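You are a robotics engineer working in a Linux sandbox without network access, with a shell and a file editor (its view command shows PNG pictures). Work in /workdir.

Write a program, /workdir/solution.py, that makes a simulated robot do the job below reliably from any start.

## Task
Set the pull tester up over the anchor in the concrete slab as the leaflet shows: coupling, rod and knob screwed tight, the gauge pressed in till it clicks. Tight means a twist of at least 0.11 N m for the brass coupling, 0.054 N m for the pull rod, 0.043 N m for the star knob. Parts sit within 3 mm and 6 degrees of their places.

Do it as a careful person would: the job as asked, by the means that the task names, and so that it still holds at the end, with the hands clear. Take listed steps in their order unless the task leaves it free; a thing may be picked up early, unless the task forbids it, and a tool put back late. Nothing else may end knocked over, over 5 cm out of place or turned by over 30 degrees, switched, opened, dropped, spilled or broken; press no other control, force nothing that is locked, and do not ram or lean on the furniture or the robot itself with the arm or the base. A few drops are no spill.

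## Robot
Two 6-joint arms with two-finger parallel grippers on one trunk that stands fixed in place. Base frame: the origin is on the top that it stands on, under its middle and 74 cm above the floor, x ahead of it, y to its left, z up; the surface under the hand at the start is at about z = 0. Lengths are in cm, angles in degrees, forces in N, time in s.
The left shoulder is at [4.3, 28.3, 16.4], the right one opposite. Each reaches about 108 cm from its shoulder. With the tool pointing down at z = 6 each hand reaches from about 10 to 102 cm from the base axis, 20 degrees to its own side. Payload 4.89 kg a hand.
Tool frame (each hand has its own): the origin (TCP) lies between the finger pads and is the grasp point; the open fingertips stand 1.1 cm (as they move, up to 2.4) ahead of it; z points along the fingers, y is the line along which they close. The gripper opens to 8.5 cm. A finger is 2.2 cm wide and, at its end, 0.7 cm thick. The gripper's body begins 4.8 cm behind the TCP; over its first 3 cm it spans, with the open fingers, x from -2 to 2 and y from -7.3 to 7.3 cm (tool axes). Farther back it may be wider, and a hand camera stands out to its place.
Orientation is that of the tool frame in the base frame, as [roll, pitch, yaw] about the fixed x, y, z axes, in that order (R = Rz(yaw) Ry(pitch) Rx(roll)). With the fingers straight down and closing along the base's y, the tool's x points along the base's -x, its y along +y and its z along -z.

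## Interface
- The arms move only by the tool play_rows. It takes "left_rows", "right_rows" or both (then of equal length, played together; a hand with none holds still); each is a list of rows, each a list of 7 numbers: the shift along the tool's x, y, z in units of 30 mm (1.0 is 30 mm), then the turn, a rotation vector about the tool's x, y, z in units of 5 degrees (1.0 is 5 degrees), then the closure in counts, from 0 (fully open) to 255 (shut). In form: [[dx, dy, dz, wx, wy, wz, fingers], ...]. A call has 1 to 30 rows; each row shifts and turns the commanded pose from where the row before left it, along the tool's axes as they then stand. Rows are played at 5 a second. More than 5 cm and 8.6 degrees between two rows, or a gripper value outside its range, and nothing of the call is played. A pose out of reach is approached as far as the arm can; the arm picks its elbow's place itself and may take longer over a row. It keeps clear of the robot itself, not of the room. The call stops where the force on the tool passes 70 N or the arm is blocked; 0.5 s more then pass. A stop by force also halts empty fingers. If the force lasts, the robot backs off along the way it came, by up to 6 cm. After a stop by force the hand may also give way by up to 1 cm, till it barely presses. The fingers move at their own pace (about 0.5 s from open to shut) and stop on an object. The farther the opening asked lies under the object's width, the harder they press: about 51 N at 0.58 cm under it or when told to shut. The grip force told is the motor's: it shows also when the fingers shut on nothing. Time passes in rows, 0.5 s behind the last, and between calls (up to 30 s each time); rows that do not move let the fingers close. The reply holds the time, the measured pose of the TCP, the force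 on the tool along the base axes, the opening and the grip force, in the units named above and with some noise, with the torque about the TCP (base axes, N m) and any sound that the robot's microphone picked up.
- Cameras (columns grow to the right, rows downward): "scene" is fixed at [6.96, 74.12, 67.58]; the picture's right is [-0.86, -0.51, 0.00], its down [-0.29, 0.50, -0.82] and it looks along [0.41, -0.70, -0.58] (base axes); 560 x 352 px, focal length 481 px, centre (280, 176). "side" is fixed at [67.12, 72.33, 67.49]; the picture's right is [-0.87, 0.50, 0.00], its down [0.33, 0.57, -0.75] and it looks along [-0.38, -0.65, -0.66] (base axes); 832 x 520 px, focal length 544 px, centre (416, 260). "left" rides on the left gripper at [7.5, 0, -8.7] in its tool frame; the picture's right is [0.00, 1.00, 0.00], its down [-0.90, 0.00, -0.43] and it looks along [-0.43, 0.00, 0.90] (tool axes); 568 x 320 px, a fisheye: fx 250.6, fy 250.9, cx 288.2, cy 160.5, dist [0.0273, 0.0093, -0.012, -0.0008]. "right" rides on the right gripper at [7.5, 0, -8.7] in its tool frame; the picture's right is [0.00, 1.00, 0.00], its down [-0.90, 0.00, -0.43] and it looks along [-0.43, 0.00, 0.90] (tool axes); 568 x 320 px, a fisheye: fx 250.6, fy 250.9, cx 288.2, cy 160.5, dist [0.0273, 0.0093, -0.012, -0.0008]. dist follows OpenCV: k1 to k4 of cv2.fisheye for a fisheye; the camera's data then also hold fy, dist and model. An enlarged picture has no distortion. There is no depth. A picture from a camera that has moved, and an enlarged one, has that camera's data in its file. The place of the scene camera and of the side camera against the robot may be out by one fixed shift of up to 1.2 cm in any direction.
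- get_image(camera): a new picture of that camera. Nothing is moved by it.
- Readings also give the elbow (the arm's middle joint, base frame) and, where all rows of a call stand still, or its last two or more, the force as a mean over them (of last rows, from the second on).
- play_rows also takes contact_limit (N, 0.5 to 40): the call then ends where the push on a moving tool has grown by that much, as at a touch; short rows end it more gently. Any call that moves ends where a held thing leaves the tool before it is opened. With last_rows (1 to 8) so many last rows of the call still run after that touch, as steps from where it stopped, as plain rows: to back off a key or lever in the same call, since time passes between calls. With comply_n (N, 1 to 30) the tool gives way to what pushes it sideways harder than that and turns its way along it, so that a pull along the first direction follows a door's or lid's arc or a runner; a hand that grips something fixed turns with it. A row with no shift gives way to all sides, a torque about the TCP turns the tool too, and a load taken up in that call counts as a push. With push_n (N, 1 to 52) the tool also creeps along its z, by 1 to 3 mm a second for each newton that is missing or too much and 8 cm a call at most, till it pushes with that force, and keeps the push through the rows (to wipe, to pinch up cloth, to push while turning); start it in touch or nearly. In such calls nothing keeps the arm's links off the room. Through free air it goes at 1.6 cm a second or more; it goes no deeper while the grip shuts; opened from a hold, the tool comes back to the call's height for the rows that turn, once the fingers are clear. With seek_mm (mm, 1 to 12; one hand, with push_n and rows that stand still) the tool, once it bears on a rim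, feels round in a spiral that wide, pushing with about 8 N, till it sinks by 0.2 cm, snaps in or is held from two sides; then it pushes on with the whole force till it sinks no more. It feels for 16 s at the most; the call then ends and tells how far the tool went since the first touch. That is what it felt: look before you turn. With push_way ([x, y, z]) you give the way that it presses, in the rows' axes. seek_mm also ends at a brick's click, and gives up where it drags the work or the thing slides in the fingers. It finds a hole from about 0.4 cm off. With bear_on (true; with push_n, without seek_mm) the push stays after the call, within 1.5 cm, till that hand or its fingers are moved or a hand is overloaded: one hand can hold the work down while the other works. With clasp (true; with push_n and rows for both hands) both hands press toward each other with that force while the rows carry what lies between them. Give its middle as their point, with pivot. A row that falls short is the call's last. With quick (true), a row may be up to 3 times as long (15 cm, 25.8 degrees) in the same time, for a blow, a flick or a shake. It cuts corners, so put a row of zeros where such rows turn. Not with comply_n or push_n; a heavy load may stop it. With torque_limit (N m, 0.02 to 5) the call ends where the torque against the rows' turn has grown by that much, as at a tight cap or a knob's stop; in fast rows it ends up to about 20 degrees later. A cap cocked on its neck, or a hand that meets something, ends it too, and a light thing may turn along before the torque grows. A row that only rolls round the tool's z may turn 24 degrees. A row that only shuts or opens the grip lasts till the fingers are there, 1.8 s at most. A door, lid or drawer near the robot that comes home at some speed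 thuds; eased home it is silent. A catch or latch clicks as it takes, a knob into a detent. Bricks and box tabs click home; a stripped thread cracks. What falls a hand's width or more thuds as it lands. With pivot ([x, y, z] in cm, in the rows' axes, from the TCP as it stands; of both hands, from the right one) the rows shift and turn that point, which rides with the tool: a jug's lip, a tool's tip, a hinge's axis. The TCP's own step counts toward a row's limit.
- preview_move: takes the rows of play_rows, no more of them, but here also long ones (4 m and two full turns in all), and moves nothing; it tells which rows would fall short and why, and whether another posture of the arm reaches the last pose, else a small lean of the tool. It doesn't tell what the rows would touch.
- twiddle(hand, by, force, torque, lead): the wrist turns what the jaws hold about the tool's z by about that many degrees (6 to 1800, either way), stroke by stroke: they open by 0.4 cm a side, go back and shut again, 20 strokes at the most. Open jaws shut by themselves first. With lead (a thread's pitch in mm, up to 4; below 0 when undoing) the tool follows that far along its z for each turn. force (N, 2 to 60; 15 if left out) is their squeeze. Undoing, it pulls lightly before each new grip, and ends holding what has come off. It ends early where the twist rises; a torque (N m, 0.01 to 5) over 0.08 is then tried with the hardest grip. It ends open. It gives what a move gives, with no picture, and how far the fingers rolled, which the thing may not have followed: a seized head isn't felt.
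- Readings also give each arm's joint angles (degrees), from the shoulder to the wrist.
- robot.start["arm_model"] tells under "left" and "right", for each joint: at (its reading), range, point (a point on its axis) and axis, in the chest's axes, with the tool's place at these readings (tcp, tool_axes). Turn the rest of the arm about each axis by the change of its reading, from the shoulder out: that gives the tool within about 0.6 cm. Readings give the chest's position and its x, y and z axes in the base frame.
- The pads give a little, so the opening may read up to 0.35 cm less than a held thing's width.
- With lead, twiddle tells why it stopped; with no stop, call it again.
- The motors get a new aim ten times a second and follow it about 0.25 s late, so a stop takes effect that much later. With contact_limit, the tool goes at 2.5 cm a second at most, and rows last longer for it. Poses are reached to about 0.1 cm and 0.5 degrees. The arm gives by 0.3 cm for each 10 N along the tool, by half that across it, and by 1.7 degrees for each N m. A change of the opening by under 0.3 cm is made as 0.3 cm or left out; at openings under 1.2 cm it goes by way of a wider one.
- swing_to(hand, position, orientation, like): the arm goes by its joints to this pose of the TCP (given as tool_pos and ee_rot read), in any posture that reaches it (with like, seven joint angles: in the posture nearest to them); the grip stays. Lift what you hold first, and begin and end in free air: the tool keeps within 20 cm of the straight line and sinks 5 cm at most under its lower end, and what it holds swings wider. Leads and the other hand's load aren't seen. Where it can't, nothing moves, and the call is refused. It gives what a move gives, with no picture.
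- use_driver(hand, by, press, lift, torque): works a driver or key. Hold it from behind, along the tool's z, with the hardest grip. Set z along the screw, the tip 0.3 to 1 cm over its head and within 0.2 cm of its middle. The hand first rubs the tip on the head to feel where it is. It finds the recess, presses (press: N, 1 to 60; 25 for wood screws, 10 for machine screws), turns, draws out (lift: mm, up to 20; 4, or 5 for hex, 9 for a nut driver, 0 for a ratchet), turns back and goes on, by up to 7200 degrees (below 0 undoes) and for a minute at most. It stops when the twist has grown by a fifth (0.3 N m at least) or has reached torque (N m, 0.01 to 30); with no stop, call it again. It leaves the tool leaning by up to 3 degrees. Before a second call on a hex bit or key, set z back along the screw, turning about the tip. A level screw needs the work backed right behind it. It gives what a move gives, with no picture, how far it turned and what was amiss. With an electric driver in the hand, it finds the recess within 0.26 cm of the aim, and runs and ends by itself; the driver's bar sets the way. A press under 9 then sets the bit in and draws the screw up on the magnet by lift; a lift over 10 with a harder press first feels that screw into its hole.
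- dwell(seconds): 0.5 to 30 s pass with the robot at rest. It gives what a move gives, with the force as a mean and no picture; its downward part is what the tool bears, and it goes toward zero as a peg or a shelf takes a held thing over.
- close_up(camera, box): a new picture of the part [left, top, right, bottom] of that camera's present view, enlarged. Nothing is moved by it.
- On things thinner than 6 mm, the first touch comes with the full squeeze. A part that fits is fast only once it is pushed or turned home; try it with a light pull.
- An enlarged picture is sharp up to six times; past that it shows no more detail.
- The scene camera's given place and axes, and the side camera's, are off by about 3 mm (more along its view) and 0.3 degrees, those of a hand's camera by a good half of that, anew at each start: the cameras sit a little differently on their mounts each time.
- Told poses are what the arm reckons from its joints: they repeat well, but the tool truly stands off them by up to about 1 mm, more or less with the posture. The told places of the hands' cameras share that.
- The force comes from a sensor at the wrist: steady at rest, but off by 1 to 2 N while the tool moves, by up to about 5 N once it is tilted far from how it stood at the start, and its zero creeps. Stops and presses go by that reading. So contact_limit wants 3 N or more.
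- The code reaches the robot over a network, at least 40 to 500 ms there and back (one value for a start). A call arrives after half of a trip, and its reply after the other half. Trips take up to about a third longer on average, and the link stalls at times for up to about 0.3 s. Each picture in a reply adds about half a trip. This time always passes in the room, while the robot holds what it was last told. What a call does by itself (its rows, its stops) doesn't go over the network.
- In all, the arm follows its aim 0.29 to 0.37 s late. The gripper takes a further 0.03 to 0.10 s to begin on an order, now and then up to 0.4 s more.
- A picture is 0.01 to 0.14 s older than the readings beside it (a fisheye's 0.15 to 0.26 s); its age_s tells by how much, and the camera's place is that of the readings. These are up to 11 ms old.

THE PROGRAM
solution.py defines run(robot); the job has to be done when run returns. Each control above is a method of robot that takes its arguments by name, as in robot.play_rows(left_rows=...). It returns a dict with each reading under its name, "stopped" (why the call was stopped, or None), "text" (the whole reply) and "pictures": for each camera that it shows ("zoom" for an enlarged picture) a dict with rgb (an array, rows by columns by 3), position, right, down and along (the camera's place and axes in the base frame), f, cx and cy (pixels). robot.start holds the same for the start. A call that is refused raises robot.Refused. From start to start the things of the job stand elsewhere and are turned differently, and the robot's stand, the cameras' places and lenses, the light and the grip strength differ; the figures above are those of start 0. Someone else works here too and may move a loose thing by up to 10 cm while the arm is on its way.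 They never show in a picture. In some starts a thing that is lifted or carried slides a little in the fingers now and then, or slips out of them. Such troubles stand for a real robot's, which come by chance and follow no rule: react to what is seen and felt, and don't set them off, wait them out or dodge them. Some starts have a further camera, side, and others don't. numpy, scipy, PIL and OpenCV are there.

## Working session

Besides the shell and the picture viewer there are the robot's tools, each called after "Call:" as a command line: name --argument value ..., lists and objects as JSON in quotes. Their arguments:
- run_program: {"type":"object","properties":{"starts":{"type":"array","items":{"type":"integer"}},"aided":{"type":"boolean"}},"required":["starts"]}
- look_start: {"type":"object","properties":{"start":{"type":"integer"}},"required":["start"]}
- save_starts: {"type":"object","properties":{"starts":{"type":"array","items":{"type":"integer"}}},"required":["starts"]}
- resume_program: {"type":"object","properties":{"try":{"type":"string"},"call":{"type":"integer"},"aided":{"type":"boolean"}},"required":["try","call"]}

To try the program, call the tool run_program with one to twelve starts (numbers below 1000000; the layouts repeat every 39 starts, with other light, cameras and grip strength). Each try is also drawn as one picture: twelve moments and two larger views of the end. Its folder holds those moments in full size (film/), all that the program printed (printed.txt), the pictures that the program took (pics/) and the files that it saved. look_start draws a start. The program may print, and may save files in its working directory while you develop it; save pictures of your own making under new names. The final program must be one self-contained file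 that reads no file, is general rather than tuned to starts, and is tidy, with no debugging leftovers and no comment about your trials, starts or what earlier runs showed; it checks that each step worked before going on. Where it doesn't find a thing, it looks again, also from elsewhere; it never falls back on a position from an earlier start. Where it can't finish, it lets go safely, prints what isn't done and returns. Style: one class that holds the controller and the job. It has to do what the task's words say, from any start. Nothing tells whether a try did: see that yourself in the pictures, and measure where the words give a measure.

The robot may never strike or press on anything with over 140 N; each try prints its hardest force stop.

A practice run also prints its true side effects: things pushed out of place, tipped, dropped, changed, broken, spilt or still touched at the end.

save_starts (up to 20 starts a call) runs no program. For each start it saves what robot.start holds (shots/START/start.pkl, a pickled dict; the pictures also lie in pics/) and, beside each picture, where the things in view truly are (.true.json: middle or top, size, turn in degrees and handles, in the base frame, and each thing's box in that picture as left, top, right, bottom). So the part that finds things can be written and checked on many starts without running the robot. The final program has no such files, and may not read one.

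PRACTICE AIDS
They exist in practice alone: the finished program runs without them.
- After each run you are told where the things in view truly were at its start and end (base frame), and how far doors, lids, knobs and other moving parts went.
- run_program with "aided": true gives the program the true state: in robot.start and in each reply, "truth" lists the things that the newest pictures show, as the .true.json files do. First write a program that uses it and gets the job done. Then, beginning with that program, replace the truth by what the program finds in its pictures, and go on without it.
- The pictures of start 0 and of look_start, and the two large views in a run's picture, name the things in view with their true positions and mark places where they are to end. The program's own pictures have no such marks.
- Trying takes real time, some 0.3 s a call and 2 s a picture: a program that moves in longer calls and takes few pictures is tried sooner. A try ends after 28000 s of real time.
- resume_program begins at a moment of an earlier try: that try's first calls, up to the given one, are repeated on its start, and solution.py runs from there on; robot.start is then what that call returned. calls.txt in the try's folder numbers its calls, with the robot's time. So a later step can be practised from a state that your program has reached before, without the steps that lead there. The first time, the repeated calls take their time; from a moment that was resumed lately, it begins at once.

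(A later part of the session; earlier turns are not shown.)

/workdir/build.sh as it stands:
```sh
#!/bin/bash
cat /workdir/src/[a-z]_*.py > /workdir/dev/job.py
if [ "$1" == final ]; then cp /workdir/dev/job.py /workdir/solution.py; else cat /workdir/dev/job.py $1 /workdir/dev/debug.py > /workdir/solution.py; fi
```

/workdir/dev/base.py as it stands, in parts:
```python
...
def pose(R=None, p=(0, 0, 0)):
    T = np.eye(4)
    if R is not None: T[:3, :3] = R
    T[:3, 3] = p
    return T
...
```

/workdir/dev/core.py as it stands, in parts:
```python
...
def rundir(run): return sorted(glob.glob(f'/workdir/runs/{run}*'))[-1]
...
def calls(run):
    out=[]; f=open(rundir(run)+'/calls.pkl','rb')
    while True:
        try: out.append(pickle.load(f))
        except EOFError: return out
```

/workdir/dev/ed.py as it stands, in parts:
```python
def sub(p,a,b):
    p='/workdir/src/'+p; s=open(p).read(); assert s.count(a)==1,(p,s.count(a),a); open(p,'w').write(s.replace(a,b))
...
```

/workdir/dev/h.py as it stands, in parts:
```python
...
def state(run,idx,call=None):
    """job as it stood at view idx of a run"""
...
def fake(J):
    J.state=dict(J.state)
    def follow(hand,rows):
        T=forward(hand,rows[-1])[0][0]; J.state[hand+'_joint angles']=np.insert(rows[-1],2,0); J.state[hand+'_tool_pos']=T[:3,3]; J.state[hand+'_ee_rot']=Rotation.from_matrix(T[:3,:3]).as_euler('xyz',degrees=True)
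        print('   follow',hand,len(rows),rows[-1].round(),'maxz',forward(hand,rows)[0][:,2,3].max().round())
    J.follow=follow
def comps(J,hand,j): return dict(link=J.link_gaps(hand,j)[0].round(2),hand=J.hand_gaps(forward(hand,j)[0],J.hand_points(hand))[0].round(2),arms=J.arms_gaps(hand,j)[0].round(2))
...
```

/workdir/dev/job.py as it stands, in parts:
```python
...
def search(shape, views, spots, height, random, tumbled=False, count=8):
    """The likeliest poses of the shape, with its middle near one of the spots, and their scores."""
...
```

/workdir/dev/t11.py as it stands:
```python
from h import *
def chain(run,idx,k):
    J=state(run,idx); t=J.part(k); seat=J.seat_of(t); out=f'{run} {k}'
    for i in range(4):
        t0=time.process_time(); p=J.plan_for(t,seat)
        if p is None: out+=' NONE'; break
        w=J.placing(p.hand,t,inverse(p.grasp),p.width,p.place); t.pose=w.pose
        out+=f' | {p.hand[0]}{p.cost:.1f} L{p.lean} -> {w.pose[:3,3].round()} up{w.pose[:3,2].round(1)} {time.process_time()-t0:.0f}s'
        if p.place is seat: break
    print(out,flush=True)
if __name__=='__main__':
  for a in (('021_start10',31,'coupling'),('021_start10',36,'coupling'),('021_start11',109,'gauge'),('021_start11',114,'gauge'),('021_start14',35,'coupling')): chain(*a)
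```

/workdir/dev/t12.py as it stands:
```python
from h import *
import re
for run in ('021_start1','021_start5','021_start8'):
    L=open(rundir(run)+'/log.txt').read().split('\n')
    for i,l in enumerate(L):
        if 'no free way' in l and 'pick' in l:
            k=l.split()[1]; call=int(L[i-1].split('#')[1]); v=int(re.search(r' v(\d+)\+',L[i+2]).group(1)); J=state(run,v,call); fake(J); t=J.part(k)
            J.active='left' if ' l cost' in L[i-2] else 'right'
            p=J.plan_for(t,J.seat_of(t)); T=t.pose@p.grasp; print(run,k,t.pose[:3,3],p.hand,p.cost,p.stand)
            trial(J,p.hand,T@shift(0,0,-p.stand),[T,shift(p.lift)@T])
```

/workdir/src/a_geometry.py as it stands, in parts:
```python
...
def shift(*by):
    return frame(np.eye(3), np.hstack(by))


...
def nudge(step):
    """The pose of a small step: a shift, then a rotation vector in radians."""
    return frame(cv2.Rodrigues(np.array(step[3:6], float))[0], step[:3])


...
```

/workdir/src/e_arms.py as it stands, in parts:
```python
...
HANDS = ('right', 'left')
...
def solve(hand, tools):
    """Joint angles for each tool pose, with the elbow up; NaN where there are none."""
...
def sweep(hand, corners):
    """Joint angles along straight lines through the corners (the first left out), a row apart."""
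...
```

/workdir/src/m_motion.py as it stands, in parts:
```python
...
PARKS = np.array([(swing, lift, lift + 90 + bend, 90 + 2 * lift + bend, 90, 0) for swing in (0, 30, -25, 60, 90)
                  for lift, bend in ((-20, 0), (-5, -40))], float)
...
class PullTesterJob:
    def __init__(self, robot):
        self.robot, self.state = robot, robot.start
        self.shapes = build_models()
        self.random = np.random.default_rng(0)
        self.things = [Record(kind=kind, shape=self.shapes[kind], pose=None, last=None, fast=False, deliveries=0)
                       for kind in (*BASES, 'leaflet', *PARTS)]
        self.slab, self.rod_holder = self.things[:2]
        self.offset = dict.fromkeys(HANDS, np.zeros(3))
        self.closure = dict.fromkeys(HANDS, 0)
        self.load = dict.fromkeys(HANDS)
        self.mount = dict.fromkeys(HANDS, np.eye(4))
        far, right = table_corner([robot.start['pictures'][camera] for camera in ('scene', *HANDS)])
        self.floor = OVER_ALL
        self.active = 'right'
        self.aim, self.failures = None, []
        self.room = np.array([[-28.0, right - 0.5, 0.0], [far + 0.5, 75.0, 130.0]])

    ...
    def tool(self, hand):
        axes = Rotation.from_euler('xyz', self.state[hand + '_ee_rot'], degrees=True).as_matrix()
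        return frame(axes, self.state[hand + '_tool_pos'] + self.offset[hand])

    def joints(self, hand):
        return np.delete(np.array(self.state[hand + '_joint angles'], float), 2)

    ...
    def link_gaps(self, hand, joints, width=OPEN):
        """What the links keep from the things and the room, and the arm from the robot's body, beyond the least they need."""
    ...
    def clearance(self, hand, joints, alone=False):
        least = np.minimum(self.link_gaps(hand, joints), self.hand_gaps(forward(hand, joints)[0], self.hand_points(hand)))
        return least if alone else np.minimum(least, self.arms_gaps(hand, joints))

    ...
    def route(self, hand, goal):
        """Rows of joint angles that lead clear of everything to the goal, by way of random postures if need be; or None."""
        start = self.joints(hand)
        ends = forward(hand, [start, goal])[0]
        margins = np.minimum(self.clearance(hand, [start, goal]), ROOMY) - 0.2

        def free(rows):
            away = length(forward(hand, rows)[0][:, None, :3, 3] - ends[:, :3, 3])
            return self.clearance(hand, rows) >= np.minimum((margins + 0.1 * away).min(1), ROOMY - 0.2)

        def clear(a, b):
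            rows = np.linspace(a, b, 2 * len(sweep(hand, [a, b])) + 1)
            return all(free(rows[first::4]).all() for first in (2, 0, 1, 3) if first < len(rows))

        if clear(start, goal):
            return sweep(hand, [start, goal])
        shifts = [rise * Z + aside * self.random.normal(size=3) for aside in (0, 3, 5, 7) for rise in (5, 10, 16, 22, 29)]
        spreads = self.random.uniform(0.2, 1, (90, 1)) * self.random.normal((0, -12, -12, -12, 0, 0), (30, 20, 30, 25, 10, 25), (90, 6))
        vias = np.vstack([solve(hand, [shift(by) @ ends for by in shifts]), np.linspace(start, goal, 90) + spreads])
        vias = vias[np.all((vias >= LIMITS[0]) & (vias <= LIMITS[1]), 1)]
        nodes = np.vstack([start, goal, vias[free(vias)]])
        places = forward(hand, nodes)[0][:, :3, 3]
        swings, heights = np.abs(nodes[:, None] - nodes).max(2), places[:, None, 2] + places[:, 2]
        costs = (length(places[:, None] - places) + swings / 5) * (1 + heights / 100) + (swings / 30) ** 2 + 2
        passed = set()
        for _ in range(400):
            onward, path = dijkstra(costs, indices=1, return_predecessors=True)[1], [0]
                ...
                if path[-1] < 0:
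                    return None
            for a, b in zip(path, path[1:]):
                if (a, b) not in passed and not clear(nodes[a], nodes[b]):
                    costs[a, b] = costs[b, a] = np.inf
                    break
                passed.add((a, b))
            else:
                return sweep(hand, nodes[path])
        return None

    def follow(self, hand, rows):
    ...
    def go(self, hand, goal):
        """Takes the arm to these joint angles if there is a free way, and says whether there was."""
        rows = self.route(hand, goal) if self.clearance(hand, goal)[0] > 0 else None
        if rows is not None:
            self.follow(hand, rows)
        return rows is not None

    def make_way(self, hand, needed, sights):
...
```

```bash
cd /workdir; cat src/d_vision.py src/f_search.py
```

```text
# ------------------------------------------------------------------------------------------ vision

NOTHING = chosen(pack([tube(1, 0, 1)]), slice(0))
FLAT, LEVEL = np.eye(6)[:, [0, 1, 5]], np.eye(6)[:, [0, 1, 2, 5]]


def make_view(picture, pose, blockers):
    """A picture ready for fitting; blockers are the robot's own solids as they stood."""
    light = cv2.GaussianBlur(np.sqrt(picture['rgb'].astype(np.float32) + 12) * 16, (0, 0), 0.8)
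    grain = np.median(np.abs(np.diff(light, 2, axis=1))) * 1.5
    return Record(rgb=picture['rgb'], light=light, floor=max(0.35, 1.3 * grain), pose=pose, blockers=blockers,
                  f=picture['f'], centre=np.array([picture['cx'], picture['cy']]) - 0.5,
                  size=np.array(picture['rgb'].shape[1::-1]), maps=None, known=[])


def project(view, points):
    local = (points - view.pose[:3, 3]) @ view.pose[:3, :3]
    depth = np.maximum(local[..., 2:], 0.5)
    return view.f * local[..., :2] / depth + view.centre, depth[..., 0]


def inside(view, pixels, margin=3):
    return np.all((pixels > margin) & (pixels < view.size - 1 - margin), -1)


def sample(image, pixels):
    flat = pixels.reshape(len(pixels), -1, 2).astype(np.float32)
    values = cv2.remap(image, flat, None, cv2.INTER_LINEAR, borderMode=cv2.BORDER_REPLICATE)
    return values.reshape(pixels.shape[:-1] + image.shape[2:])


def in_the_way(solids, eye, point, radius):
    """The solids that may hide something within the radius of the point."""
    offset, way = solids.pose[:, :3, 3] - eye, point - eye
    nearest = np.clip(offset @ way / (way @ way), 0, 1)[:, None] * way
    return chosen(solids, length(offset - nearest) < radius + length(solids.half))


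def outline(shape, pose, view, others=NOTHING, pitch=3.0):
    """The shape's edges as the view should show them, a sample for about every pitch pixels."""
    edges, eye = shape.edges, carry(inverse(pose), view.pose[:3, 3])
    sight = eye - edges.at
    first, second = np.einsum('ij,ij->i', sight, edges.first) > 0, np.einsum('ij,ij->i', sight, edges.second) > 0
    rim, crease = (first != second) & (edges.bend > 0), first & second & (np.abs(edges.bend) > 0.45)
    index = np.nonzero(rim | crease)[0]
    at = carry(pose, edges.at[index])
    pixel, depth = project(view, at)
    way = (project(view, at + 0.01 * edges.way[index] @ pose[:3, :3].T)[0] - pixel) / 0.01
    span = length(way) * edges.size[index] * np.where(rim[index], 1.0, 0.6 * edges.bend[index] ** 2)
    keep = np.nonzero(np.diff(np.floor(np.cumsum(span) / pitch), prepend=0) > 0)[0]
    whole = np.maximum(span[keep], pitch)
    free = ~hidden(shape.solids, edges.at[index[keep]], eye)
    keep, whole = keep[free], whole[free]
    free = inside(view, pixel[keep]) & ~hidden(others, at[keep], view.pose[:3, 3], 0.08)
    keep = keep[free]
    return Record(at=at[keep], pixel=pixel[keep], depth=depth[keep], across=unit(way[keep])[:, ::-1] * (1, -1),
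                  index=index[keep], share=whole[free] / max(whole.sum(), 1e-9))


def find_edges(view, seen, reach):
    """For each sample, the offsets in pixels and the strengths of the picture's edges across it."""
    stride = max(1.0, reach / 12)
    steps = np.arange(-int(reach / stride) - 3, int(reach / stride) + 4) * stride
    along = seen.across[:, ::-1] * (1, -1)
    strip = sample(view.light, seen.pixel[:, None, None] + steps[:, None, None] * seen.across[:, None, None]
                   + np.array([-2, -1, 0, 1, 2])[:, None] * stride * along[:, None, None])
    middle = strip.mean(2)
    slope = np.sqrt(np.mean((middle[:, 2:] - middle[:, :-2]) ** 2, -1)) / 2
    sideways = np.sqrt(np.mean((strip[:, 1:-1, 3:].mean(2) - strip[:, 1:-1, :2].mean(2)) ** 2, -1)) / 3
    before, peak, after = slope[:, 1:-3], slope[:, 2:-2], slope[:, 3:-1]
    sharp = peak - 0.8 * np.minimum(np.minimum(slope[:, :-4], slope[:, 4:]), np.minimum(before, after))
    found = (peak >= before) & (peak > after) & (peak > 1.5 * sideways[:, 2:-2]) & (sharp > view.floor)
    offset = steps[3:-3] + stride * (after - before) / (2 * np.maximum(2 * peak - before - after, 1e-6))
    return offset, np.where(found, sharp / (sharp + 2.5 * view.floor), 0)


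def match(view, seen, reach):
    """Each sample's likeliest edge: its offset in pixels and its strength."""
    offset, strength = find_edges(view, seen, reach)
    best = np.argmax(strength / (1 + (2.5 * offset / reach) ** 2), 1)[:, None]
    return np.take_along_axis(offset, best, 1)[:, 0], np.take_along_axis(strength, best, 1)[:, 0]


def pull(view, seen, centre):
    """How each sample moves across its edge, in pixels, with a shift and a turn about the centre."""
    flat = (seen.pixel - view.centre) / view.f
    local = np.column_stack([seen.across, -dot(seen.across, flat)]) * (view.f / seen.depth)[:, None]
    way = local @ view.pose[:3, :3].T
    return np.hstack([way, np.cross(seen.at - centre, way)])


def obstacles(view, world, point, radius):
    return in_the_way(joined([world, view.blockers]), view.pose[:3, 3], point, radius)


def fit(shape, pose, views, world=NOTHING, reaches=(0.4, 0.25, 0.15, 0.08, 0.05), freedom=np.eye(6), prior=None):
    """Moves the pose, along the columns of freedom, till the shape's edges lie on those in the views.

    prior, if given, maps a pose to the rows and wanted values of further equations on the step."""
    others = [obstacles(v, world, carry(pose, shape.middle), shape.radius + 1) for v in views]
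    for reach in reaches:
        centre = carry(pose, shape.middle)
        rows, gaps, weights, scales = [], [], [], []
        for view, solids in zip(views, others):
            pixels = view.f / length(centre - view.pose[:3, 3])
            seen = outline(shape, pose, view, solids, max(2.0, pixels * min(shape.radius, 5) / 22))
            if len(seen.at):
                gap, strength = match(view, seen, max(2.0, reach * pixels))
                rows.append(pull(view, seen, centre) / pixels)
                gaps.append(gap / pixels)
                weights.append(strength * seen.share * min(1.0, pixels / 30))
                scales.append(np.full(len(gap), max(0.7 / pixels, 0.35 * reach)))
        if not rows:
            break
        rows, gaps, weights, scales = np.vstack(rows), np.hstack(gaps), np.hstack(weights), np.hstack(scales)
        stiff = np.diag([1, 1, 1] + [shape.radius ** 2 / 2] * 3) * 2e-4
        bias = np.zeros(6)
        if prior:
            more, wanted = prior(pose, centre)
            stiff, bias = stiff + more.T @ more, more.T @ wanted
        step = np.zeros(6)
        for loose in (3, 1.5, 1, 1):
            weighted = rows.T * weights / (1 + ((gaps - rows @ step) / scales / loose) ** 2) ** 2
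            step = freedom @ np.linalg.solve(freedom.T @ (weighted @ rows + stiff) @ freedom,
                                             freedom.T @ (weighted @ gaps + bias))
        pose = about(centre, nudge(step)) @ pose
    return pose


def agreement(shape, pose, views, world=NOTHING):
    """The share of the shape's visible edges that the views show, and how many whole views' worth was visible."""
    centre, found, total = carry(pose, shape.middle), 0.0, 0.0
    for view in views:
        pixels = view.f / length(centre - view.pose[:3, 3])
        seen = outline(shape, pose, view, obstacles(view, world, centre, shape.radius),
                       max(2.0, pixels * min(shape.radius, 5) / 30))
        if len(seen.at):
            slack = max(0.9, 0.035 * pixels)
            offset, strength = find_edges(view, seen, 2.5 * slack)
            found += seen.share @ (np.minimum(1.6 * strength, 1) * np.exp(-0.5 * (offset / slack) ** 2)).max(1)
            total += seen.share.sum()
    return found / (total + 0.02), total


def calibrate(shape, pose, views, world):
    """How far the views agree that the shape is shifted and turned from the pose, and the error of their camera's mount."""
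    rows, gaps, centre = [], [], carry(pose, shape.height * Z)
    for view in views:
        seen = fit(shape, pose, [view], world, (0.7, 0.6, 0.5, 0.4, 0.3, 0.25, 0.15, 0.08, 0.05, 0.05), LEVEL)
        axes, trust = view.pose[:3, :3], 1.0 if agreement(shape, seen, [view], world)[0] > 0.5 else 0.1
        rows += [trust * np.hstack([np.eye(3), np.zeros((3, 1)), -axes, np.cross(centre - view.pose[:3, 3], axes.T).T]),
                 trust * 10 * np.hstack([0, 0, 0, 1, 0, 0, 0, -axes[2]])]
        step = step_of(inverse(pose) @ seen)
        gaps += [trust * (seen[:3, 3] - pose[:3, 3]), trust * 10 * step[5]]
    rows, stiff = np.vstack(rows), 0.02 / np.array([9, 9, 0.15, 0.1, 0.2, 0.2, 0.5, 0.003, 0.003, 0.003])
    found = np.linalg.solve(rows.T @ rows + np.diag(stiff ** 2), rows.T @ np.hstack(gaps))
    return found[:3], math.degrees(found[3]), nudge(found[4:])


def gaze(eyes, point, facings):
    """Tool poses whose camera sees the point from each eye, clear of the fingers, which lie toward the facing."""
    along = unit(point - eyes)
    right = unit(np.cross(facings, along))
    poses = np.tile(np.eye(4), (len(eyes), 1, 1))
    poses[:, :3] = np.stack([right, np.cross(along, right), along, eyes], -1)
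    return poses @ turn(X, -13) @ inverse(CAMERA)


def camera_pose(picture):
    return frame(np.array([picture['right'], picture['down'], picture['along']], float).T, picture['position'])


def lens_pixels(picture, local):
    """Where a whole picture, plain or fisheye, shows points given in its camera's frame."""
    angle = np.arctan2(length(local[..., :2]), local[..., 2])
    if 'dist' in picture:
        reach = angle * np.polyval([*picture['dist'][::-1], 1], angle.clip(0, 1.3) ** 2)
    else:
        reach = np.tan(angle.clip(0, 1.5))
    return unit(local[..., :2]) * reach[..., None] * picture['f'] + (picture['cx'], picture['cy'])


def table_corner(pictures):
    """The far right corner of the table, where the walls meet it: the top is bluer than they are."""
    xs, ys = np.arange(0, 90, 0.5), np.arange(-86, 5, 0.5)
    ground = np.stack(np.meshgrid(xs, ys, [0.0], indexing='ij'), -1)[:, :, 0]
    steps = np.zeros((2, len(xs), len(ys)))
    for picture in pictures:
        pixels = lens_pixels(picture, carry(inverse(camera_pose(picture)), ground))
        colour = np.log(sample(picture['rgb'].astype(np.float32), pixels) + 8)
        shown = np.all((pixels > 0) & (pixels < picture['rgb'].shape[1::-1]), -1) & (colour.max(-1) > 3.5)
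        blue = np.where(shown, colour[..., 2] - colour[..., 0], np.nan)
        for axis in (0, 1):
            steps[axis] += np.nan_to_num(np.roll(blue, 2, axis) - np.roll(blue, -2, axis)).clip(-0.3, 0.3)
    score = steps[0, :, ::-1].cumsum(1)[:, ::-1] - steps[1].cumsum(0)
    score = np.where(((xs > 55) & (xs < 86))[:, None] & (ys > -83) & (ys < -47), score, -np.inf)
    far, right = np.unravel_index(np.argmax(score), score.shape)
    return xs[far], ys[right]


# ------------------------------------------------------------------------------------------ search

SLANTS = 8
CELL = 6
SKY = 500.0
# Each colour's warmth, greenness and lightness against the table top's, and how far they stray.
TINTS = np.array([((0.16, 0, -0.05), (0.13, 0.05, 0.7)), ((1.35, 0.3, -0.65), (0.55, 0.14, 0.8)),
                  ((1.15, -0.05, -0.5), (0.35, 0.05, 0.7)), ((-0.33, -0.02, -0.7), (0.16, 0.05, 0.6)),
                  ((0.2, 0, -1.15), (0.2, 0.06, 0.45)), ((0.25, 0, 0.25), (0.11, 0.04, 0.5)),
                  ((0.76, 0.05, -0.3), (0.16, 0.04, 0.7)), ((0.33, 0.01, -0.2), (0.11, 0.04, 0.6))], np.float32)


def stencils(shape):
    """For each line of sight, a few points of the shape's outline and of its faces."""
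    if shape.stencils is None:
        rows, faces = [], shape.faces
        for sight in SIGHTS:
            eye = shape.middle + 50 * sight
            view = Record(pose=shift(eye) @ aligned(Z, -sight), f=600, centre=np.full(2, 999), size=np.full(2, 1999))
            seen = outline(shape, np.eye(4), view, pitch=1.0)
            shown = (faces.normal @ sight).clip(0) * ~hidden(shape.solids, faces.at, eye) + 1e-9
            edge, face = (np.searchsorted(np.cumsum(odds), (np.arange(count) + 0.5) / count * odds.sum())
                          for odds, count in ((seen.share, 40), (shown, 16)))
            rows.append((np.vstack([seen.at[edge], faces.at[face]]), shape.edges.way[seen.index[edge]], faces.colour[face]))
        at, way, colour = map(np.array, zip(*rows))
        shape.stencils = Record(at=at.astype(np.float32), way=way.astype(np.float32), colour=colour)
    return shape.stencils


def edge_maps(view):
    """How surely an edge runs through each pixel, in each of the slants."""
    u, v = np.meshgrid(*[np.arange(-5, 6, dtype=np.float32)] * 2)
    slopes = []
    for c, s, _ in (heading(180 * k / SLANTS) for k in range(SLANTS)):
        along, across = u * c + v * s, v * c - u * s
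        kernel = across * np.exp(-along ** 2 / 10 - across ** 2)
        slopes.append(np.sqrt(cv2.transform(cv2.filter2D(view.light, -1, kernel / np.sum(kernel * across)) ** 2, np.ones((1, 3)) / 3)))
    sharp = np.array([slope - 1.2 * slopes[k - SLANTS // 2] - 0.9 * cv2.GaussianBlur(slope, (0, 0), 3.0)
                      for k, slope in enumerate(slopes)]) - 0.3 * view.floor
    return sharp.clip(0) / (sharp.clip(0) + 1.2 * view.floor)


def table_points(view):
    """Where the rays through a coarse grid of the view's pixels meet the table top."""
    pixels = np.stack(np.meshgrid(*(np.arange(CELL / 2, side + CELL / 2, CELL) for side in view.size)), -1)
    rays = np.dstack([(pixels - view.centre) / view.f, np.ones(pixels.shape[:2])]) @ view.pose[:3, :3].T
    depth = view.pose[2, 3] / np.maximum(-rays[..., 2], 0.1)
    return view.pose[:3, 3] + depth[..., None] * rays, depth


def study(view, things):
    """Readies the view's maps for a search among what the known things leave unexplained."""
    eye, (ground, depth) = view.pose[:3, 3], table_points(view)

    def blot(solids):
        solids = in_the_way(solids, eye, ground[len(ground) // 2, len(ground) // 2], length(ground[0, 0] - ground[-1, -1]) / 2)
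        view.depth = np.minimum(view.depth, depth * (1 - cover(solids, ground.reshape(-1, 3), eye).reshape(depth.shape)))

    if view.maps is None:
        view.depth, view.levels = depth, {}
        blot(view.blockers)
        logs = np.log(cv2.resize(view.rgb, tuple(view.size // 2), interpolation=cv2.INTER_AREA).astype(np.float32) + 6)
        tint = logs @ np.array([[1, -0.5, 1 / 3], [0, 1, 1 / 3], [-1, -0.5, 1 / 3]], np.float32)
        coarse = cv2.resize(tint, depth.shape[::-1], interpolation=cv2.INTER_AREA)
        bare = coarse[view.depth >= np.minimum(depth, np.median(view.depth / depth) * depth)]
        tint -= np.median(bare[np.abs(bare[:, 0] - np.percentile(bare[:, 0], 20)) < 0.1], 0)
        colours = [1 / (1 + dot((tint - mean) / stray, (tint - mean) / stray) ** 2 / 4) for mean, stray in TINTS]
        view.maps = np.vstack([halved(edge_maps(view), np.maximum), colours]).astype(np.float32)
    for thing in things:
        if not any(thing.pose is pose for pose in view.known):
            view.known.append(thing.pose)
            view.levels = {}
            blot(placed(thing.shape.solids, thing.pose))
            seen, keep = outline(thing.shape, thing.pose, view, pitch=1.5), np.ones(view.maps.shape[1:], np.float32)
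            for pixel, along, away in zip(seen.pixel / 2, seen.across[:, ::-1] * (1, -1), seen.depth):
                ends = np.round([pixel + side * along * 0.15 * view.f / away / 2 for side in (1, -1)]).astype(int).tolist()
                cv2.line(keep, *ends, 0.3, max(2, round(0.12 * view.f / away)))
            view.maps[:SLANTS] *= keep


def halved(maps, merge):
    maps = maps[:, :maps.shape[1] // 2 * 2, :maps.shape[2] // 2 * 2]
    return merge(merge(maps[:, ::2, ::2], maps[:, 1::2, ::2]), merge(maps[:, ::2, 1::2], maps[:, 1::2, 1::2]))


def blurred(view, level):
    """The view's maps in cells of 2 ** level pixels; an edge counts by what it has over the clutter round it."""
    if level not in view.levels:
        edges, colours = view.maps[:SLANTS], view.maps[SLANTS:]
        for _ in range(level - 1):
            edges, colours = halved(edges, np.maximum), halved(colours, np.add) / 4
        edges = [np.maximum(edge, 1.5 * cv2.GaussianBlur(edge, (0, 0), 0.8)).clip(0, 1) for edge in edges]
        clutter = cv2.GaussianBlur(np.mean(edges, 0), (0, 0), 2.0)
        view.levels[level] = np.vstack([edges - clutter, 0.7 * colours])
    return view.levels[level]


def glance(shape, poses, views, blur):
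    """How well the views show the shape's edges and colours at each pose, give or take the blur."""
    stencil, found, weight = stencils(shape), np.zeros(len(poses)), np.zeros(len(poses))
    centres, count = poses[:, :3, :3] @ shape.middle + poses[:, :3, 3], stencil.way.shape[1]
    shares = np.repeat([0.7 / count, 0.3 / stencil.colour.shape[1]], [count, stencil.colour.shape[1]]).astype(np.float32)
    for view in views:
        pixels, depth = project(view, centres)
        near = np.nonzero(inside(view, pixels, -0.5 * shape.radius * view.f / depth[:, None]))[0]
        for some in np.array_split(near, len(near) // 4000 + 1) if len(near) else ():
            level = int(np.clip(round(math.log2(blur * view.f / np.median(depth[near]))), 1, 5))
            maps = blurred(view, level)
            local = (inverse(view.pose) @ poses[some]).astype(np.float32)
            sights = ((view.pose[:3, 3] - centres[some])[:, None] @ poses[some, :3, :3])[:, 0]
            index, axes = np.argmax(sights @ SIGHTS.T, 1), local[:, :3, :3]
            x, y, z = (axes @ stencil.at[index].transpose(0, 2, 1) + local[:, :3, 3:]).transpose(1, 0, 2)
            a, b, c = (axes @ stencil.way[index].transpose(0, 2, 1)).transpose(1, 0, 2)
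            x, y = x / z, y / z
            slant = np.rint(np.arctan2(b - y[:, :count] * c, a - x[:, :count] * c) * (SLANTS / np.pi)).astype(int) % SLANTS
            u, v = (np.floor(t * view.f + float(middle) + 0.5).astype(int) for t, middle in zip((x, y), view.centre))
            shown = (u >= 0) & (v >= 0) & (u >> level < maps.shape[2]) & (v >> level < maps.shape[1])
            u, v = u * shown, v * shown
            shown &= z < view.depth[v // CELL, u // CELL] + 1.0
            found[some] += (maps[np.hstack([slant, SLANTS + stencil.colour[index]]), v >> level, u >> level] * shown) @ shares
            weight[some] += shown @ shares
    return found / (weight + 0.4)


def relief(things):
    """The height that a part can lie at, as a function of places; where none can lie, it is out of all sight."""
    tops = [(shift(ROOT * (1, side, 0)), (7.7, 0), SKY) for side in (1, -1)] + [(np.eye(4), (5.3, 0), SKY)]
    for thing in things:
        if thing.kind == 'leaflet':
            tops.append((thing.pose, (9.9, 21.2), SKY))
        elif thing.kind in BASES:
            solids = placed(thing.shape.solids, thing.pose)
            tops += [(pose, half, pose[2, 3] + half[2]) for pose, half in zip(solids.pose, solids.half)
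                     if min(half[0], half[1] or half[0]) > 2]

    def height(points):
        found = np.zeros(points.shape[:-1])
        for pose, half, top in tops:
            x, y = np.moveaxis(np.abs((points[..., :2] - pose[:2, 3]) @ pose[:2, :2]), -1, 0)
            found = np.maximum(found, top * ((x < half[0] - 0.3) & (y < half[1] - 0.3) if half[1]
                                             else np.hypot(x, y) < half[0] - 0.3))
        return found
    return height


def resting(shape, axes, spots, height):
    """Poses with these axes and their middles over the spots, lowered till they rest."""
    poses = np.tile(np.eye(4), (len(axes), 1, 1))
    poses[:, :3, :3], poses[:, :2, 3] = axes, spots[:, :2] - axes[:, :2] @ shape.middle
    points = spread(poses, shape.corners)
    poses[:, 2, 3] = (height(points) - points[..., 2]).max(1)
    return poses


def leaders(scores, spots, radius, count, each=1):
    """Indices of the best scores, at most so many in each of so many neighbourhoods."""
    order, best = np.argsort(-scores), []
    while len(order) and len(best) < count:
        near = length(spots[order, :2] - spots[order[0], :2]) < radius
        best.append(order[near][:each])
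        order = order[~near]
    return np.concatenate(best)


def search(shape, views, spots, height, random, tumbled=False, count=8):
    """The likeliest poses of the shape, with its middle near one of the spots, and their scores."""
    coarse = 1.3 if shape.radius > 9 else min(0.67, shape.radius / 6)
    apart = max(2.0, 0.5 * shape.radius)

    def trial(axes, spots, blur):
        poses = resting(shape, axes, spots, height)
        return Record(pose=poses, spot=spots, score=glance(shape, poses, views, blur))

    def fittest(pool, young):
        return chosen(pool, pool.score.reshape(-1, young).argmax(1) + np.arange(0, len(pool.score), young))

    def rolled(count, widths):
        return Rotation.from_rotvec(random.normal(size=(count, 3)) * np.radians(widths)).as_matrix()

    def around(spots, repeats, width):
        return np.repeat(spots, repeats, 0) + random.uniform(-width, width, (len(spots) * repeats, 3)) * (1, 1, 0)

    def shaken(pool, blur, width, slide=0.0, young=40):
        axes, spots = np.repeat(pool.pose[:, :3, :3], young, 0), around(pool.spot, young, width + slide)
        free = (axes[:, 2:, 2] < 0.9999) | (Z > 0)
        axes = rolled(len(axes), math.degrees(width / shape.radius) * free) @ axes
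        axes[::young], spots[::young] = pool.pose[:, :3, :3], pool.spot
        return fittest(trial(axes, spots, blur), young)

    def spun(pool, blur):
        spins = np.array([turn(Z, angle) for angle in range(0, max(shape.period, 1), 5)])
        poses = (pool.pose[:, None] @ spins).reshape(-1, 4, 4)
        return fittest(trial(poses[:, :3, :3], spread(poses, shape.middle[None])[:, 0], blur), len(spins))

    first = trial(rolled(len(spots), (0, 0, 999)), spots, coarse)
    seeds, pools = spots[leaders(first.score, spots, apart, 2 * count)], []
    for lean, repeats in ((0, 60 + 8 * shape.period), (15, 1500), (120, 1500))[:3 if tumbled else 1]:
        spots = around(seeds, repeats, min((0.6 if lean else 0.3) * shape.radius, 2.5))
        pool = trial(rolled(len(spots), (lean, lean, 0)) @ rolled(len(spots), (0, 0, 999)), spots, coarse)
        pools.append(chosen(pool, leaders(pool.score, spots, apart, count, 4)))
    pool = shaken(shaken(joined(pools), coarse, coarse), coarse / 2, 0.7 * coarse)
    pool = shaken(pool, coarse, 0.0, 0.4 * shape.radius, 160)
    pool = spun(shaken(shaken(pool, coarse / 2, 0.7 * coarse), coarse / 2, 0.4 * coarse), coarse / 2)
    pool = shaken(shaken(pool, 0.17, 0.25 * coarse), 0.17, 0.07)
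    return chosen(pool, np.argsort(-pool.score))


def variants(shape, pose, views, random, count=4000):
    """The few poses near this one, turned about its axis, higher or lower, that the views bear out best."""
    steps = np.tile(np.eye(4), (count, 1, 1))
    steps[:, :3, :3] = Rotation.from_euler('zxy', random.normal(size=(count, 3)) * (180, 3, 3), degrees=True).as_matrix()
    steps[:, :3, 3] = random.normal(size=(count, 3)) * (0.15, 0.15, 1.0)
    return (pose @ steps)[np.argsort(-glance(shape, pose @ steps, views, 0.25))[:3]]
```

```bash
cd /workdir; ./build.sh; cd dev; (timeout 500 python3 t11.py &  timeout 500 python3 t12.py; wait)
```

```text
021_start10 coupling | r3.9 L90 -> [ 48. -12.   2.] up[-0.  -1.  -0.1] 7s | r4.0 L45 -> [ 48. -14.   0.] up[0. 0. 1.] 4s | r0.0 L0 -> [22.  1.  7.] up[0. 0. 1.] 0s
021_start10 coupling | r3.6 L90 -> [ 48. -12.   2.] up[-0.  -1.  -0.1] 3s | r3.9 L45 -> [ 48. -14.   0.] up[0. 0. 1.] 2s | r0.0 L0 -> [22.  1.  7.] up[0. 0. 1.] 0s
021_start5 gauge [ 24.27  -16.109   1.409] right 0.2549737999277737 5.0
   follow left 17 [  0. -20.  70.  50.  90.   0.] maxz 57.0
   follow right 23 [ 30. -19. 143. 124.  90.  -2.] maxz 66.0
  ok
021_start8 bearing [ -0.019 -28.208  -0.042] left 2.442434154217851 8.0
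   follow left 1 [  0. -20.  70.  50.  90.   0.] maxz 57.0
   follow left 1 [  0. -20.  70.  50.  90.   0.] maxz 57.0
   the left arm has no free way start [  0. -20.  70.  50.  90.   0.] {'link': np.float64(3.5), 'hand': np.float64(3.0), 'arms': np.float64(9.5)} goal [ 84.  34.  81. 116.  90.  15.] {'link': np.float64(3.5), 'hand': np.float64(3.0), 'arms': np.float64(-10.35)} other [106.  -2. 131.  94. 105. -44.]
021_start11 gauge | r6.3 L130 -> [53. -2.  2.] up[ 0.5 -0.9  0. ] 21s | r3.1 L45 -> [32.  4. 16.] up[0. 0. 1.] 3s
021_start11 gauge | r2.9 L72 -> [53. -2.  2.] up[ 0.5 -0.9  0. ] 14s | r3.1 L45 -> [32.  4. 16.] up[0. 0. 1.] 3s
021_start14 coupling | r9.6 L150 -> [56. -7.  2.] up[-0.  -1.  -0.1] 8s | r3.9 L45 -> [56. -9.  0.] up[0. 0. 1.] 2s | r0.0 L0 -> [32.  6.  7.] up[0. 0. 1.] 0s
```

```bash
cd /workdir/dev; cat > t13.py <<'E'
from h import *
import re
run='021_start8'
L=open(rundir(run)+'/log.txt').read().split('\n')
for i,l in enumerate(L):
    if 'no free way' in l and 'pick' in l:
        print('\n'.join(L[i-6:i+8]))
        k=l.split()[1]; call=int(L[i-1].split('#')[1]); v=int(re.search(r' v(\d+)\+',L[i+2]).group(1)); J=state(run,v,call); fake(J)
        j=J.joints('right'); print(j, comps(J,'right',j), J.tool('right'))
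        for p in PARKS[:4]:
            print(p, comps(J,'right',p))
            rows=np.linspace(j,p,12); print(J.clearance('right',rows).round(1), J.link_gaps('right',rows).round(1))
        for t in J.things: print(t.kind, t.pose[:3,3].round(1) if t.pose is not None else None)
        print(J.room)
E
python3 t13.py
```

```text
  #310 r cont5 p[22.09 0.18 16.98] F[1.10 0.60 -1.80] w4.84 TOUCH 
 examine cell v85+2 True <22.02 0.46 14.60 t1 y-90> m0.73 
install bearing t958 #319
 examine bearing v87+2 True <-0.02 -28.21 -0.04 t0 y157> m0.79 cpu9
 plan bearing @<21.98 0.52 17.42 t0 y0> 50  l cost2.7 lean0 g<0.00 0.00 2.50 t180 y-45> sp1.3 st8.0 lift[0.00 0.00 10.00]  
 pick bearing t974 #323
 pick bearing !! the left arm has no free way
 recover  t974 #323
 examine bearing v89+2 True <-0.04 -28.25 -0.06 t0 y16> m0.80 
 plan bearing @<21.98 0.52 17.42 t0 y0> 50  r cost4.8 lean32 g<0.00 0.77 2.72 t148 y-90> sp1.3 st8.0 lift[-1.15 4.08 6.78]  cpu11
 pick bearing t997 #327
  confirm bearing v91+1 <-0.02 -28.23 -0.06 t0 y16>  
 put right t1026 #335
 put right !! the right arm has no free way
[106.   -2.3 131.4  93.6 105.  -43.6] {'link': np.float64(3.5), 'hand': np.float64(3.0), 'arms': np.float64(9.5)} [[  0.775  -0.487   0.403  -7.25 ]
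 [ -0.284  -0.837  -0.468 -21.55 ]
 [  0.565   0.248  -0.787   9.33 ]
 [  0.      0.      0.      1.   ]]
[  0. -20.  70.  50.  90.   0.] {'link': np.float64(3.5), 'hand': np.float64(3.0), 'arms': np.float64(9.5)}
[  3.  -12.3 -27.4   1.6   3.    3.    3.    3.    3.    3.    3.    3. ] [  3.5 -12.3 -27.4   1.6   3.5   3.5   3.5   3.5   3.5   3.5   3.5   3.5]
[ 0. -5. 45. 40. 90.  0.] {'link': np.float64(3.5), 'hand': np.float64(3.0), 'arms': np.float64(9.5)}
[  3.  -15.4 -26.5   1.5   3.    3.    3.    3.    3.    3.    3.    3. ] [  3.5 -15.4 -26.5   3.5   3.5   3.5   3.5   3.5   3.5   3.5   3.5   3.5]
[ 30. -20.  70.  50.  90.   0.] {'link': np.float64(3.5), 'hand': np.float64(3.0), 'arms': np.float64(9.5)}
[  3.   -4.7 -31.  -18.4   2.5   3.    3.    3.    3.    3.    3.    3. ] [  3.5  -4.7 -31.  -18.4   3.    3.5   3.5   3.5   3.5   3.5   3.5   3.5]
[30. -5. 45. 40. 90.  0.] {'link': np.float64(3.5), 'hand': np.float64(3.0), 'arms': np.float64(9.5)}
[  3.   -7.5 -35.6 -17.7   0.6   3.    3.    3.    3.    3.    3.    3. ] [  3.5  -7.5 -35.6 -17.7   3.5   3.5   3.5   3.5   3.5   3.5   3.5   3.5]
slab [22.   0.5  0. ]
rod_holder [ 20.4 -23.9   0. ]
leg_holder [23.4 27.   0. ]
leaflet [51.4 26.7 -0. ]
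bridge [22.   0.6 12.4]
cell [22.   0.5 14.6]
knob [ 39.1 -31.8   0. ]
gauge [34.  -1.4  0. ]
coupling [22.   0.5  6.8]
rod [22.   0.5  9.2]
washer [ 21.1 -30.5   2.3]
bearing [ -0.  -28.2  -0. ]
leg [27.4  0.5  7. ]
leg [19.3  5.2  7. ]
leg [19.3 -4.1  7. ]
[[-28.    -63.479   0.   ]
 [ 63.979  75.    130.   ]]
```

```bash
cd /workdir/dev; cat >> t13.py <<'E'
J=state(run,89,323); fake(J); j=J.joints('right'); T=J.tool('right')
for d in ((0,0,5),(0,0,10),(0,0,16),(0,0,22),(0,0,29),(0,5,5),(0,10,10),(5,10,10),(-5,5,10),(0,10,20),(10,10,15),(10,5,5)):
    q=solve('right',shift(*d)@T)[0]
    print(d,q.round(), None if np.isnan(q).any() else (comps(J,'right',q), J.clearance('right',np.linspace(j,q,6)).round(1), J.clearance('right',np.linspace(q,PARKS[0],12)).round(1)))
for k in range(6):
    t0=time.process_time(); r=J.route('right',PARKS[0]); print(None if r is None else len(r), time.process_time()-t0)
E
python3 t13.py | tail -19
```

```text
 [ 63.979  75.    130.   ]]
(0, 0, 5) [106.  -7. 127.  84. 105. -44.] ({'link': np.float64(3.5), 'hand': np.float64(3.0), 'arms': np.float64(9.5)}, array([3., 3., 3., 3., 3., 3.]), array([  3. , -14.8, -21.3,   3. ,   3. ,   3. ,   3. ,   3. ,   3. ,   3. ,   3. ,   3. ]))
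(0, 0, 10) [106. -11. 122.  75. 105. -44.] ({'link': np.float64(2.72), 'hand': np.float64(3.0), 'arms': np.float64(9.5)}, array([3. , 3. , 3. , 3. , 3. , 2.7]), array([  2.7, -15.8, -15.5,   3. ,   3. ,   3. ,   3. ,   3. ,   3. ,   3. ,   3. ,   3. ]))
(0, 0, 16) [106. -13. 114.  66. 105. -44.] ({'link': np.float64(0.95), 'hand': np.float64(3.0), 'arms': np.float64(9.5)}, array([3. , 3. , 3. , 3. , 2.5, 1. ]), array([  1. , -15.3,  -8.9,   3. ,   3. ,   3. ,   3. ,   3. ,   3. ,   3. ,   3. ,   3. ]))
(0, 0, 22) [106. -14. 106.  57. 105. -44.] ({'link': np.float64(0.26), 'hand': np.float64(3.0), 'arms': np.float64(9.5)}, array([3. , 3. , 3. , 3. , 1.9, 0.3]), array([  0.3, -13.4,  -2.7,   3. ,   3. ,   3. ,   3. ,   3. ,   3. ,   3. ,   3. ,   3. ]))
(0, 0, 29) [106. -14.  96.  47. 105. -44.] ({'link': np.float64(0.61), 'hand': np.float64(3.0), 'arms': np.float64(9.5)}, array([ 3. ,  3. ,  3. ,  2. , -0.7,  0.6]), array([ 0.6, -9.8,  3. ,  3. ,  3. ,  3. ,  3. ,  3. ,  3. ,  3. ,  3. ,  3. ]))
(0, 5, 5) [104.  -1. 121.  85. 106. -45.] ({'link': np.float64(3.5), 'hand': np.float64(3.0), 'arms': np.float64(9.5)}, array([3., 3., 3., 3., 3., 3.]), array([  3. , -27.4, -18.2,   3. ,   3. ,   3. ,   3. ,   3. ,   3. ,   3. ,   3. ,   3. ]))
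(0, 10, 10) [103.   2. 111.  78. 107. -47.] ({'link': np.float64(-9.96), 'hand': np.float64(-0.59), 'arms': np.float64(9.5)}, array([  3. ,   3. ,   3. ,   0.8,  -4.9, -10. ]), array([-10. , -37.7,  -8.9,   3. ,   3. ,   3. ,   3. ,   3. ,   3. ,   3. ,   3. ,   3. ]))
(5, 10, 10) [ 96.  -2. 114.  80. 110. -52.] ({'link': np.float64(-24.06), 'hand': np.float64(-2.18), 'arms': np.float64(9.5)}, array([  3. ,   3. ,   3. ,  -6.1, -15.3, -24.1]), array([-24.1, -22.4,   3. ,   3. ,   3. ,   3. ,   3. ,   3. ,   3. ,   3. ,   3. ,   3. ]))
(-5, 5, 10) [110.  -0. 112.  76. 102. -40.] ({'link': np.float64(-3.93), 'hand': np.float64(3.0), 'arms': np.float64(9.5)}, array([ 3. ,  3. ,  3. ,  2.4,  0.1, -3.9]), array([ -3.9, -16.2, -28.7,   2. ,   3. ,   3. ,   3. ,   3. ,   3. ,   3. ,   3. ,   3. ]))
(0, 10, 20) [103.  -2.  99.  62. 107. -47.] ({'link': np.float64(-16.83), 'hand': np.float64(-1.44), 'arms': np.float64(9.5)}, array([  3. ,   3. ,   3. ,  -2.6,  -9.5, -16.8]), array([-16.8, -29.1,  -0.2,   3. ,   3. ,   3. ,   3. ,   3. ,   3. ,   3. ,   3. ,   3. ]))
(10, 10, 15) [ 89.  -7. 112.  75. 114. -58.] ({'link': np.float64(-29.15), 'hand': np.float64(0.09), 'arms': np.float64(9.5)}, array([  3. ,   3. ,  -5.8, -19.7, -33.5, -29.1]), array([-29.1,  -1.1,   3. ,   3. ,   3. ,   3. ,   3. ,   3. ,   3. ,   3. ,   3. ,   3. ]))
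(10, 5, 5) [ 89.  -8. 128.  90. 114. -58.] ({'link': np.float64(-20.12), 'hand': np.float64(3.0), 'arms': np.float64(9.5)}, array([  3. ,   3. ,   2.7,  -6.4, -14.4, -20.1]), array([-20.1, -13.2,   3. ,   3. ,   3. ,   3. ,   3. ,   3. ,   3. ,   3. ,   3. ,   3. ]))
None 2.4255126610000004
None 2.348931523
None 3.0167546190000003
None 2.838544371000001
None 2.8269898069999986
None 1.7092465370000003
```

```bash
cd /workdir/dev; cat ed.py; python3 - <<'E'
from ed import *
sub('m_motion.py',"""        self.mount = dict.fromkeys(HANDS, np.eye(4))
""","""        self.mount = dict.fromkeys(HANDS, np.eye(4))
        self.trail = {hand: [self.joints(hand)] for hand in HANDS}
""")
sub('m_motion.py','''"""Rows of joint angles that lead clear of everything to the goal, by way of random postures if need be; or None."""''',
 '''"""Postures that lead clear of everything to the goal, picked from earlier and random ones; None if none do."""''')
sub('m_motion.py',"""            return sweep(hand, [start, goal])
        shifts""","""            return [start, goal]
        shifts""")
sub('m_motion.py',"""np.linspace(start, goal, 90) + spreads])""","""np.linspace(start, goal, 90) + spreads,
                          self.trail[hand][-14:]])""")
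sub('m_motion.py',"return sweep(hand, nodes[path])","return list(nodes[path])")
sub('m_motion.py',"""        rows = self.route(hand, goal) if self.clearance(hand, goal)[0] > 0 else None
        if rows is not None:
            self.follow(hand, rows)
        return rows is not None
""","""        corners = self.route(hand, goal) if self.clearance(hand, goal)[0] > 0 else None
        if corners:
            self.trail[hand] += corners[1:]
            self.follow(hand, sweep(hand, corners))
        return bool(corners)
""")
E
cd ..; ./build.sh; cd dev; cat > t14.py <<'E'
from h import *
run='021_start8'
J=state(run,89,323); fake(J); j=J.joints('right')
C=[(m,np.delete(np.array(s['right_joint angles']),2)) for m,_,_,s in calls(run) if 310<m<=323]
for m,q in C: print(m,q)
for k in range(4):
    t0=time.process_time(); r=J.route('right',PARKS[0]); print(None if r is None else np.array(r).round(), time.process_time()-t0)
E
python3 t14.py
```

```text
def sub(p,a,b):
    p='/workdir/src/'+p; s=open(p).read(); assert s.count(a)==1,(p,s.count(a),a); open(p,'w').write(s.replace(a,b))
def between(p,a,b,new):
    p='/workdir/src/'+p; s=open(p).read(); i=s.index(a); j=s.index(b,i+1) if b else len(s); open(p,'w').write(s[:i]+new+s[j:])
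311 [ 53.1  -1.3 117.7 114.6  92.2 -51.9]
312 [ 53.   -1.8 117.  113.3  92.2 -51.9]
313 [ 53.5  -4.9 108.4 101.7  92.2 -51.4]
314 [ 53.5  -4.9 108.4 101.8  92.2 -51.4]
315 [ 36.3 -10.4 106.5  91.1  73.  -53.3]
317 [ 36.3 -10.4 106.5  91.1  73.1 -53.3]
318 [ 75.6   1.  101.7  96.1 118.8  -9.8]
320 [ 53.8 -15.  138.3  89.1  87.5 -42.5]
322 [106.   -2.3 131.4  93.6 105.  -43.6]
None 2.869387675
None 3.4427368269999996
None 3.457028308
None 3.729307423
```

```bash
cd /workdir/dev; cat > t14.py <<'E'
from h import *
run='021_start8'
J=state(run,89,320); fake(J)
print(J.go('right',np.array([106.,-2.3,131.4,93.6,105.,-43.6])))
print(np.array(J.trail['right']).round())
for k in range(3):
    t0=time.process_time(); r=J.route('right',PARKS[0]); print(None if r is None else np.array(r).round(), time.process_time()-t0)
E
python3 t14.py
```

```text
False
[[-11.  -5. 100.  95.  90. -11.]]
[[ 54. -15. 138.  89.  88. -42.]
 [  0. -20.  70.  50.  90.   0.]] 0.02347689899999983
[[ 54. -15. 138.  89.  88. -42.]
 [  0. -20.  70.  50.  90.   0.]] 0.0241309399999996
[[ 54. -15. 138.  89.  88. -42.]
 [  0. -20.  70.  50.  90.   0.]] 0.024114948999999886
```

```bash
cd /workdir/dev; cat > t15.py <<'E'
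from h import *
run='021_start8'
J=state(run,89,320); fake(J)
k=[k for m,_,k,s in calls(run) if m==322][0]
T=J.tool('right'); Q=[]
for r in k['right_rows']:
    T=T@nudge(np.hstack([np.array(r[:3])*3,np.radians(np.array(r[3:6])*5)])); Q.append(solve('right',T)[0])
Q=np.array(Q); print(np.column_stack([Q.round(),J.clearance('right',Q).round(1)]))
E
python3 t15.py
```

```text
[[ 58.  -15.  140.   93.   90.  -44.    3. ]
 [ 63.  -16.  142.   96.   92.  -45.    3. ]
 [ 68.  -16.  144.  100.   95.  -46.    3. ]
 [ 72.  -17.  146.  104.   97.  -47.    2.6]
 [ 77.  -17.  148.  107.  100.  -48.    2.1]
 [ 83.  -14.  144.  105.  101.  -47.    3. ]
 [ 89.  -11.  141.  102.  102.  -46.    3. ]
 [ 95.   -8.  138.   99.  103.  -45.    3. ]
 [100.   -5.  135.   96.  104.  -45.    3. ]
 [106.   -2.  131.   94.  105.  -44.    3. ]
 [106.   -2.  131.   94.  105.  -44.    3. ]
 [106.   -2.  131.   94.  105.  -44.    3. ]]
```

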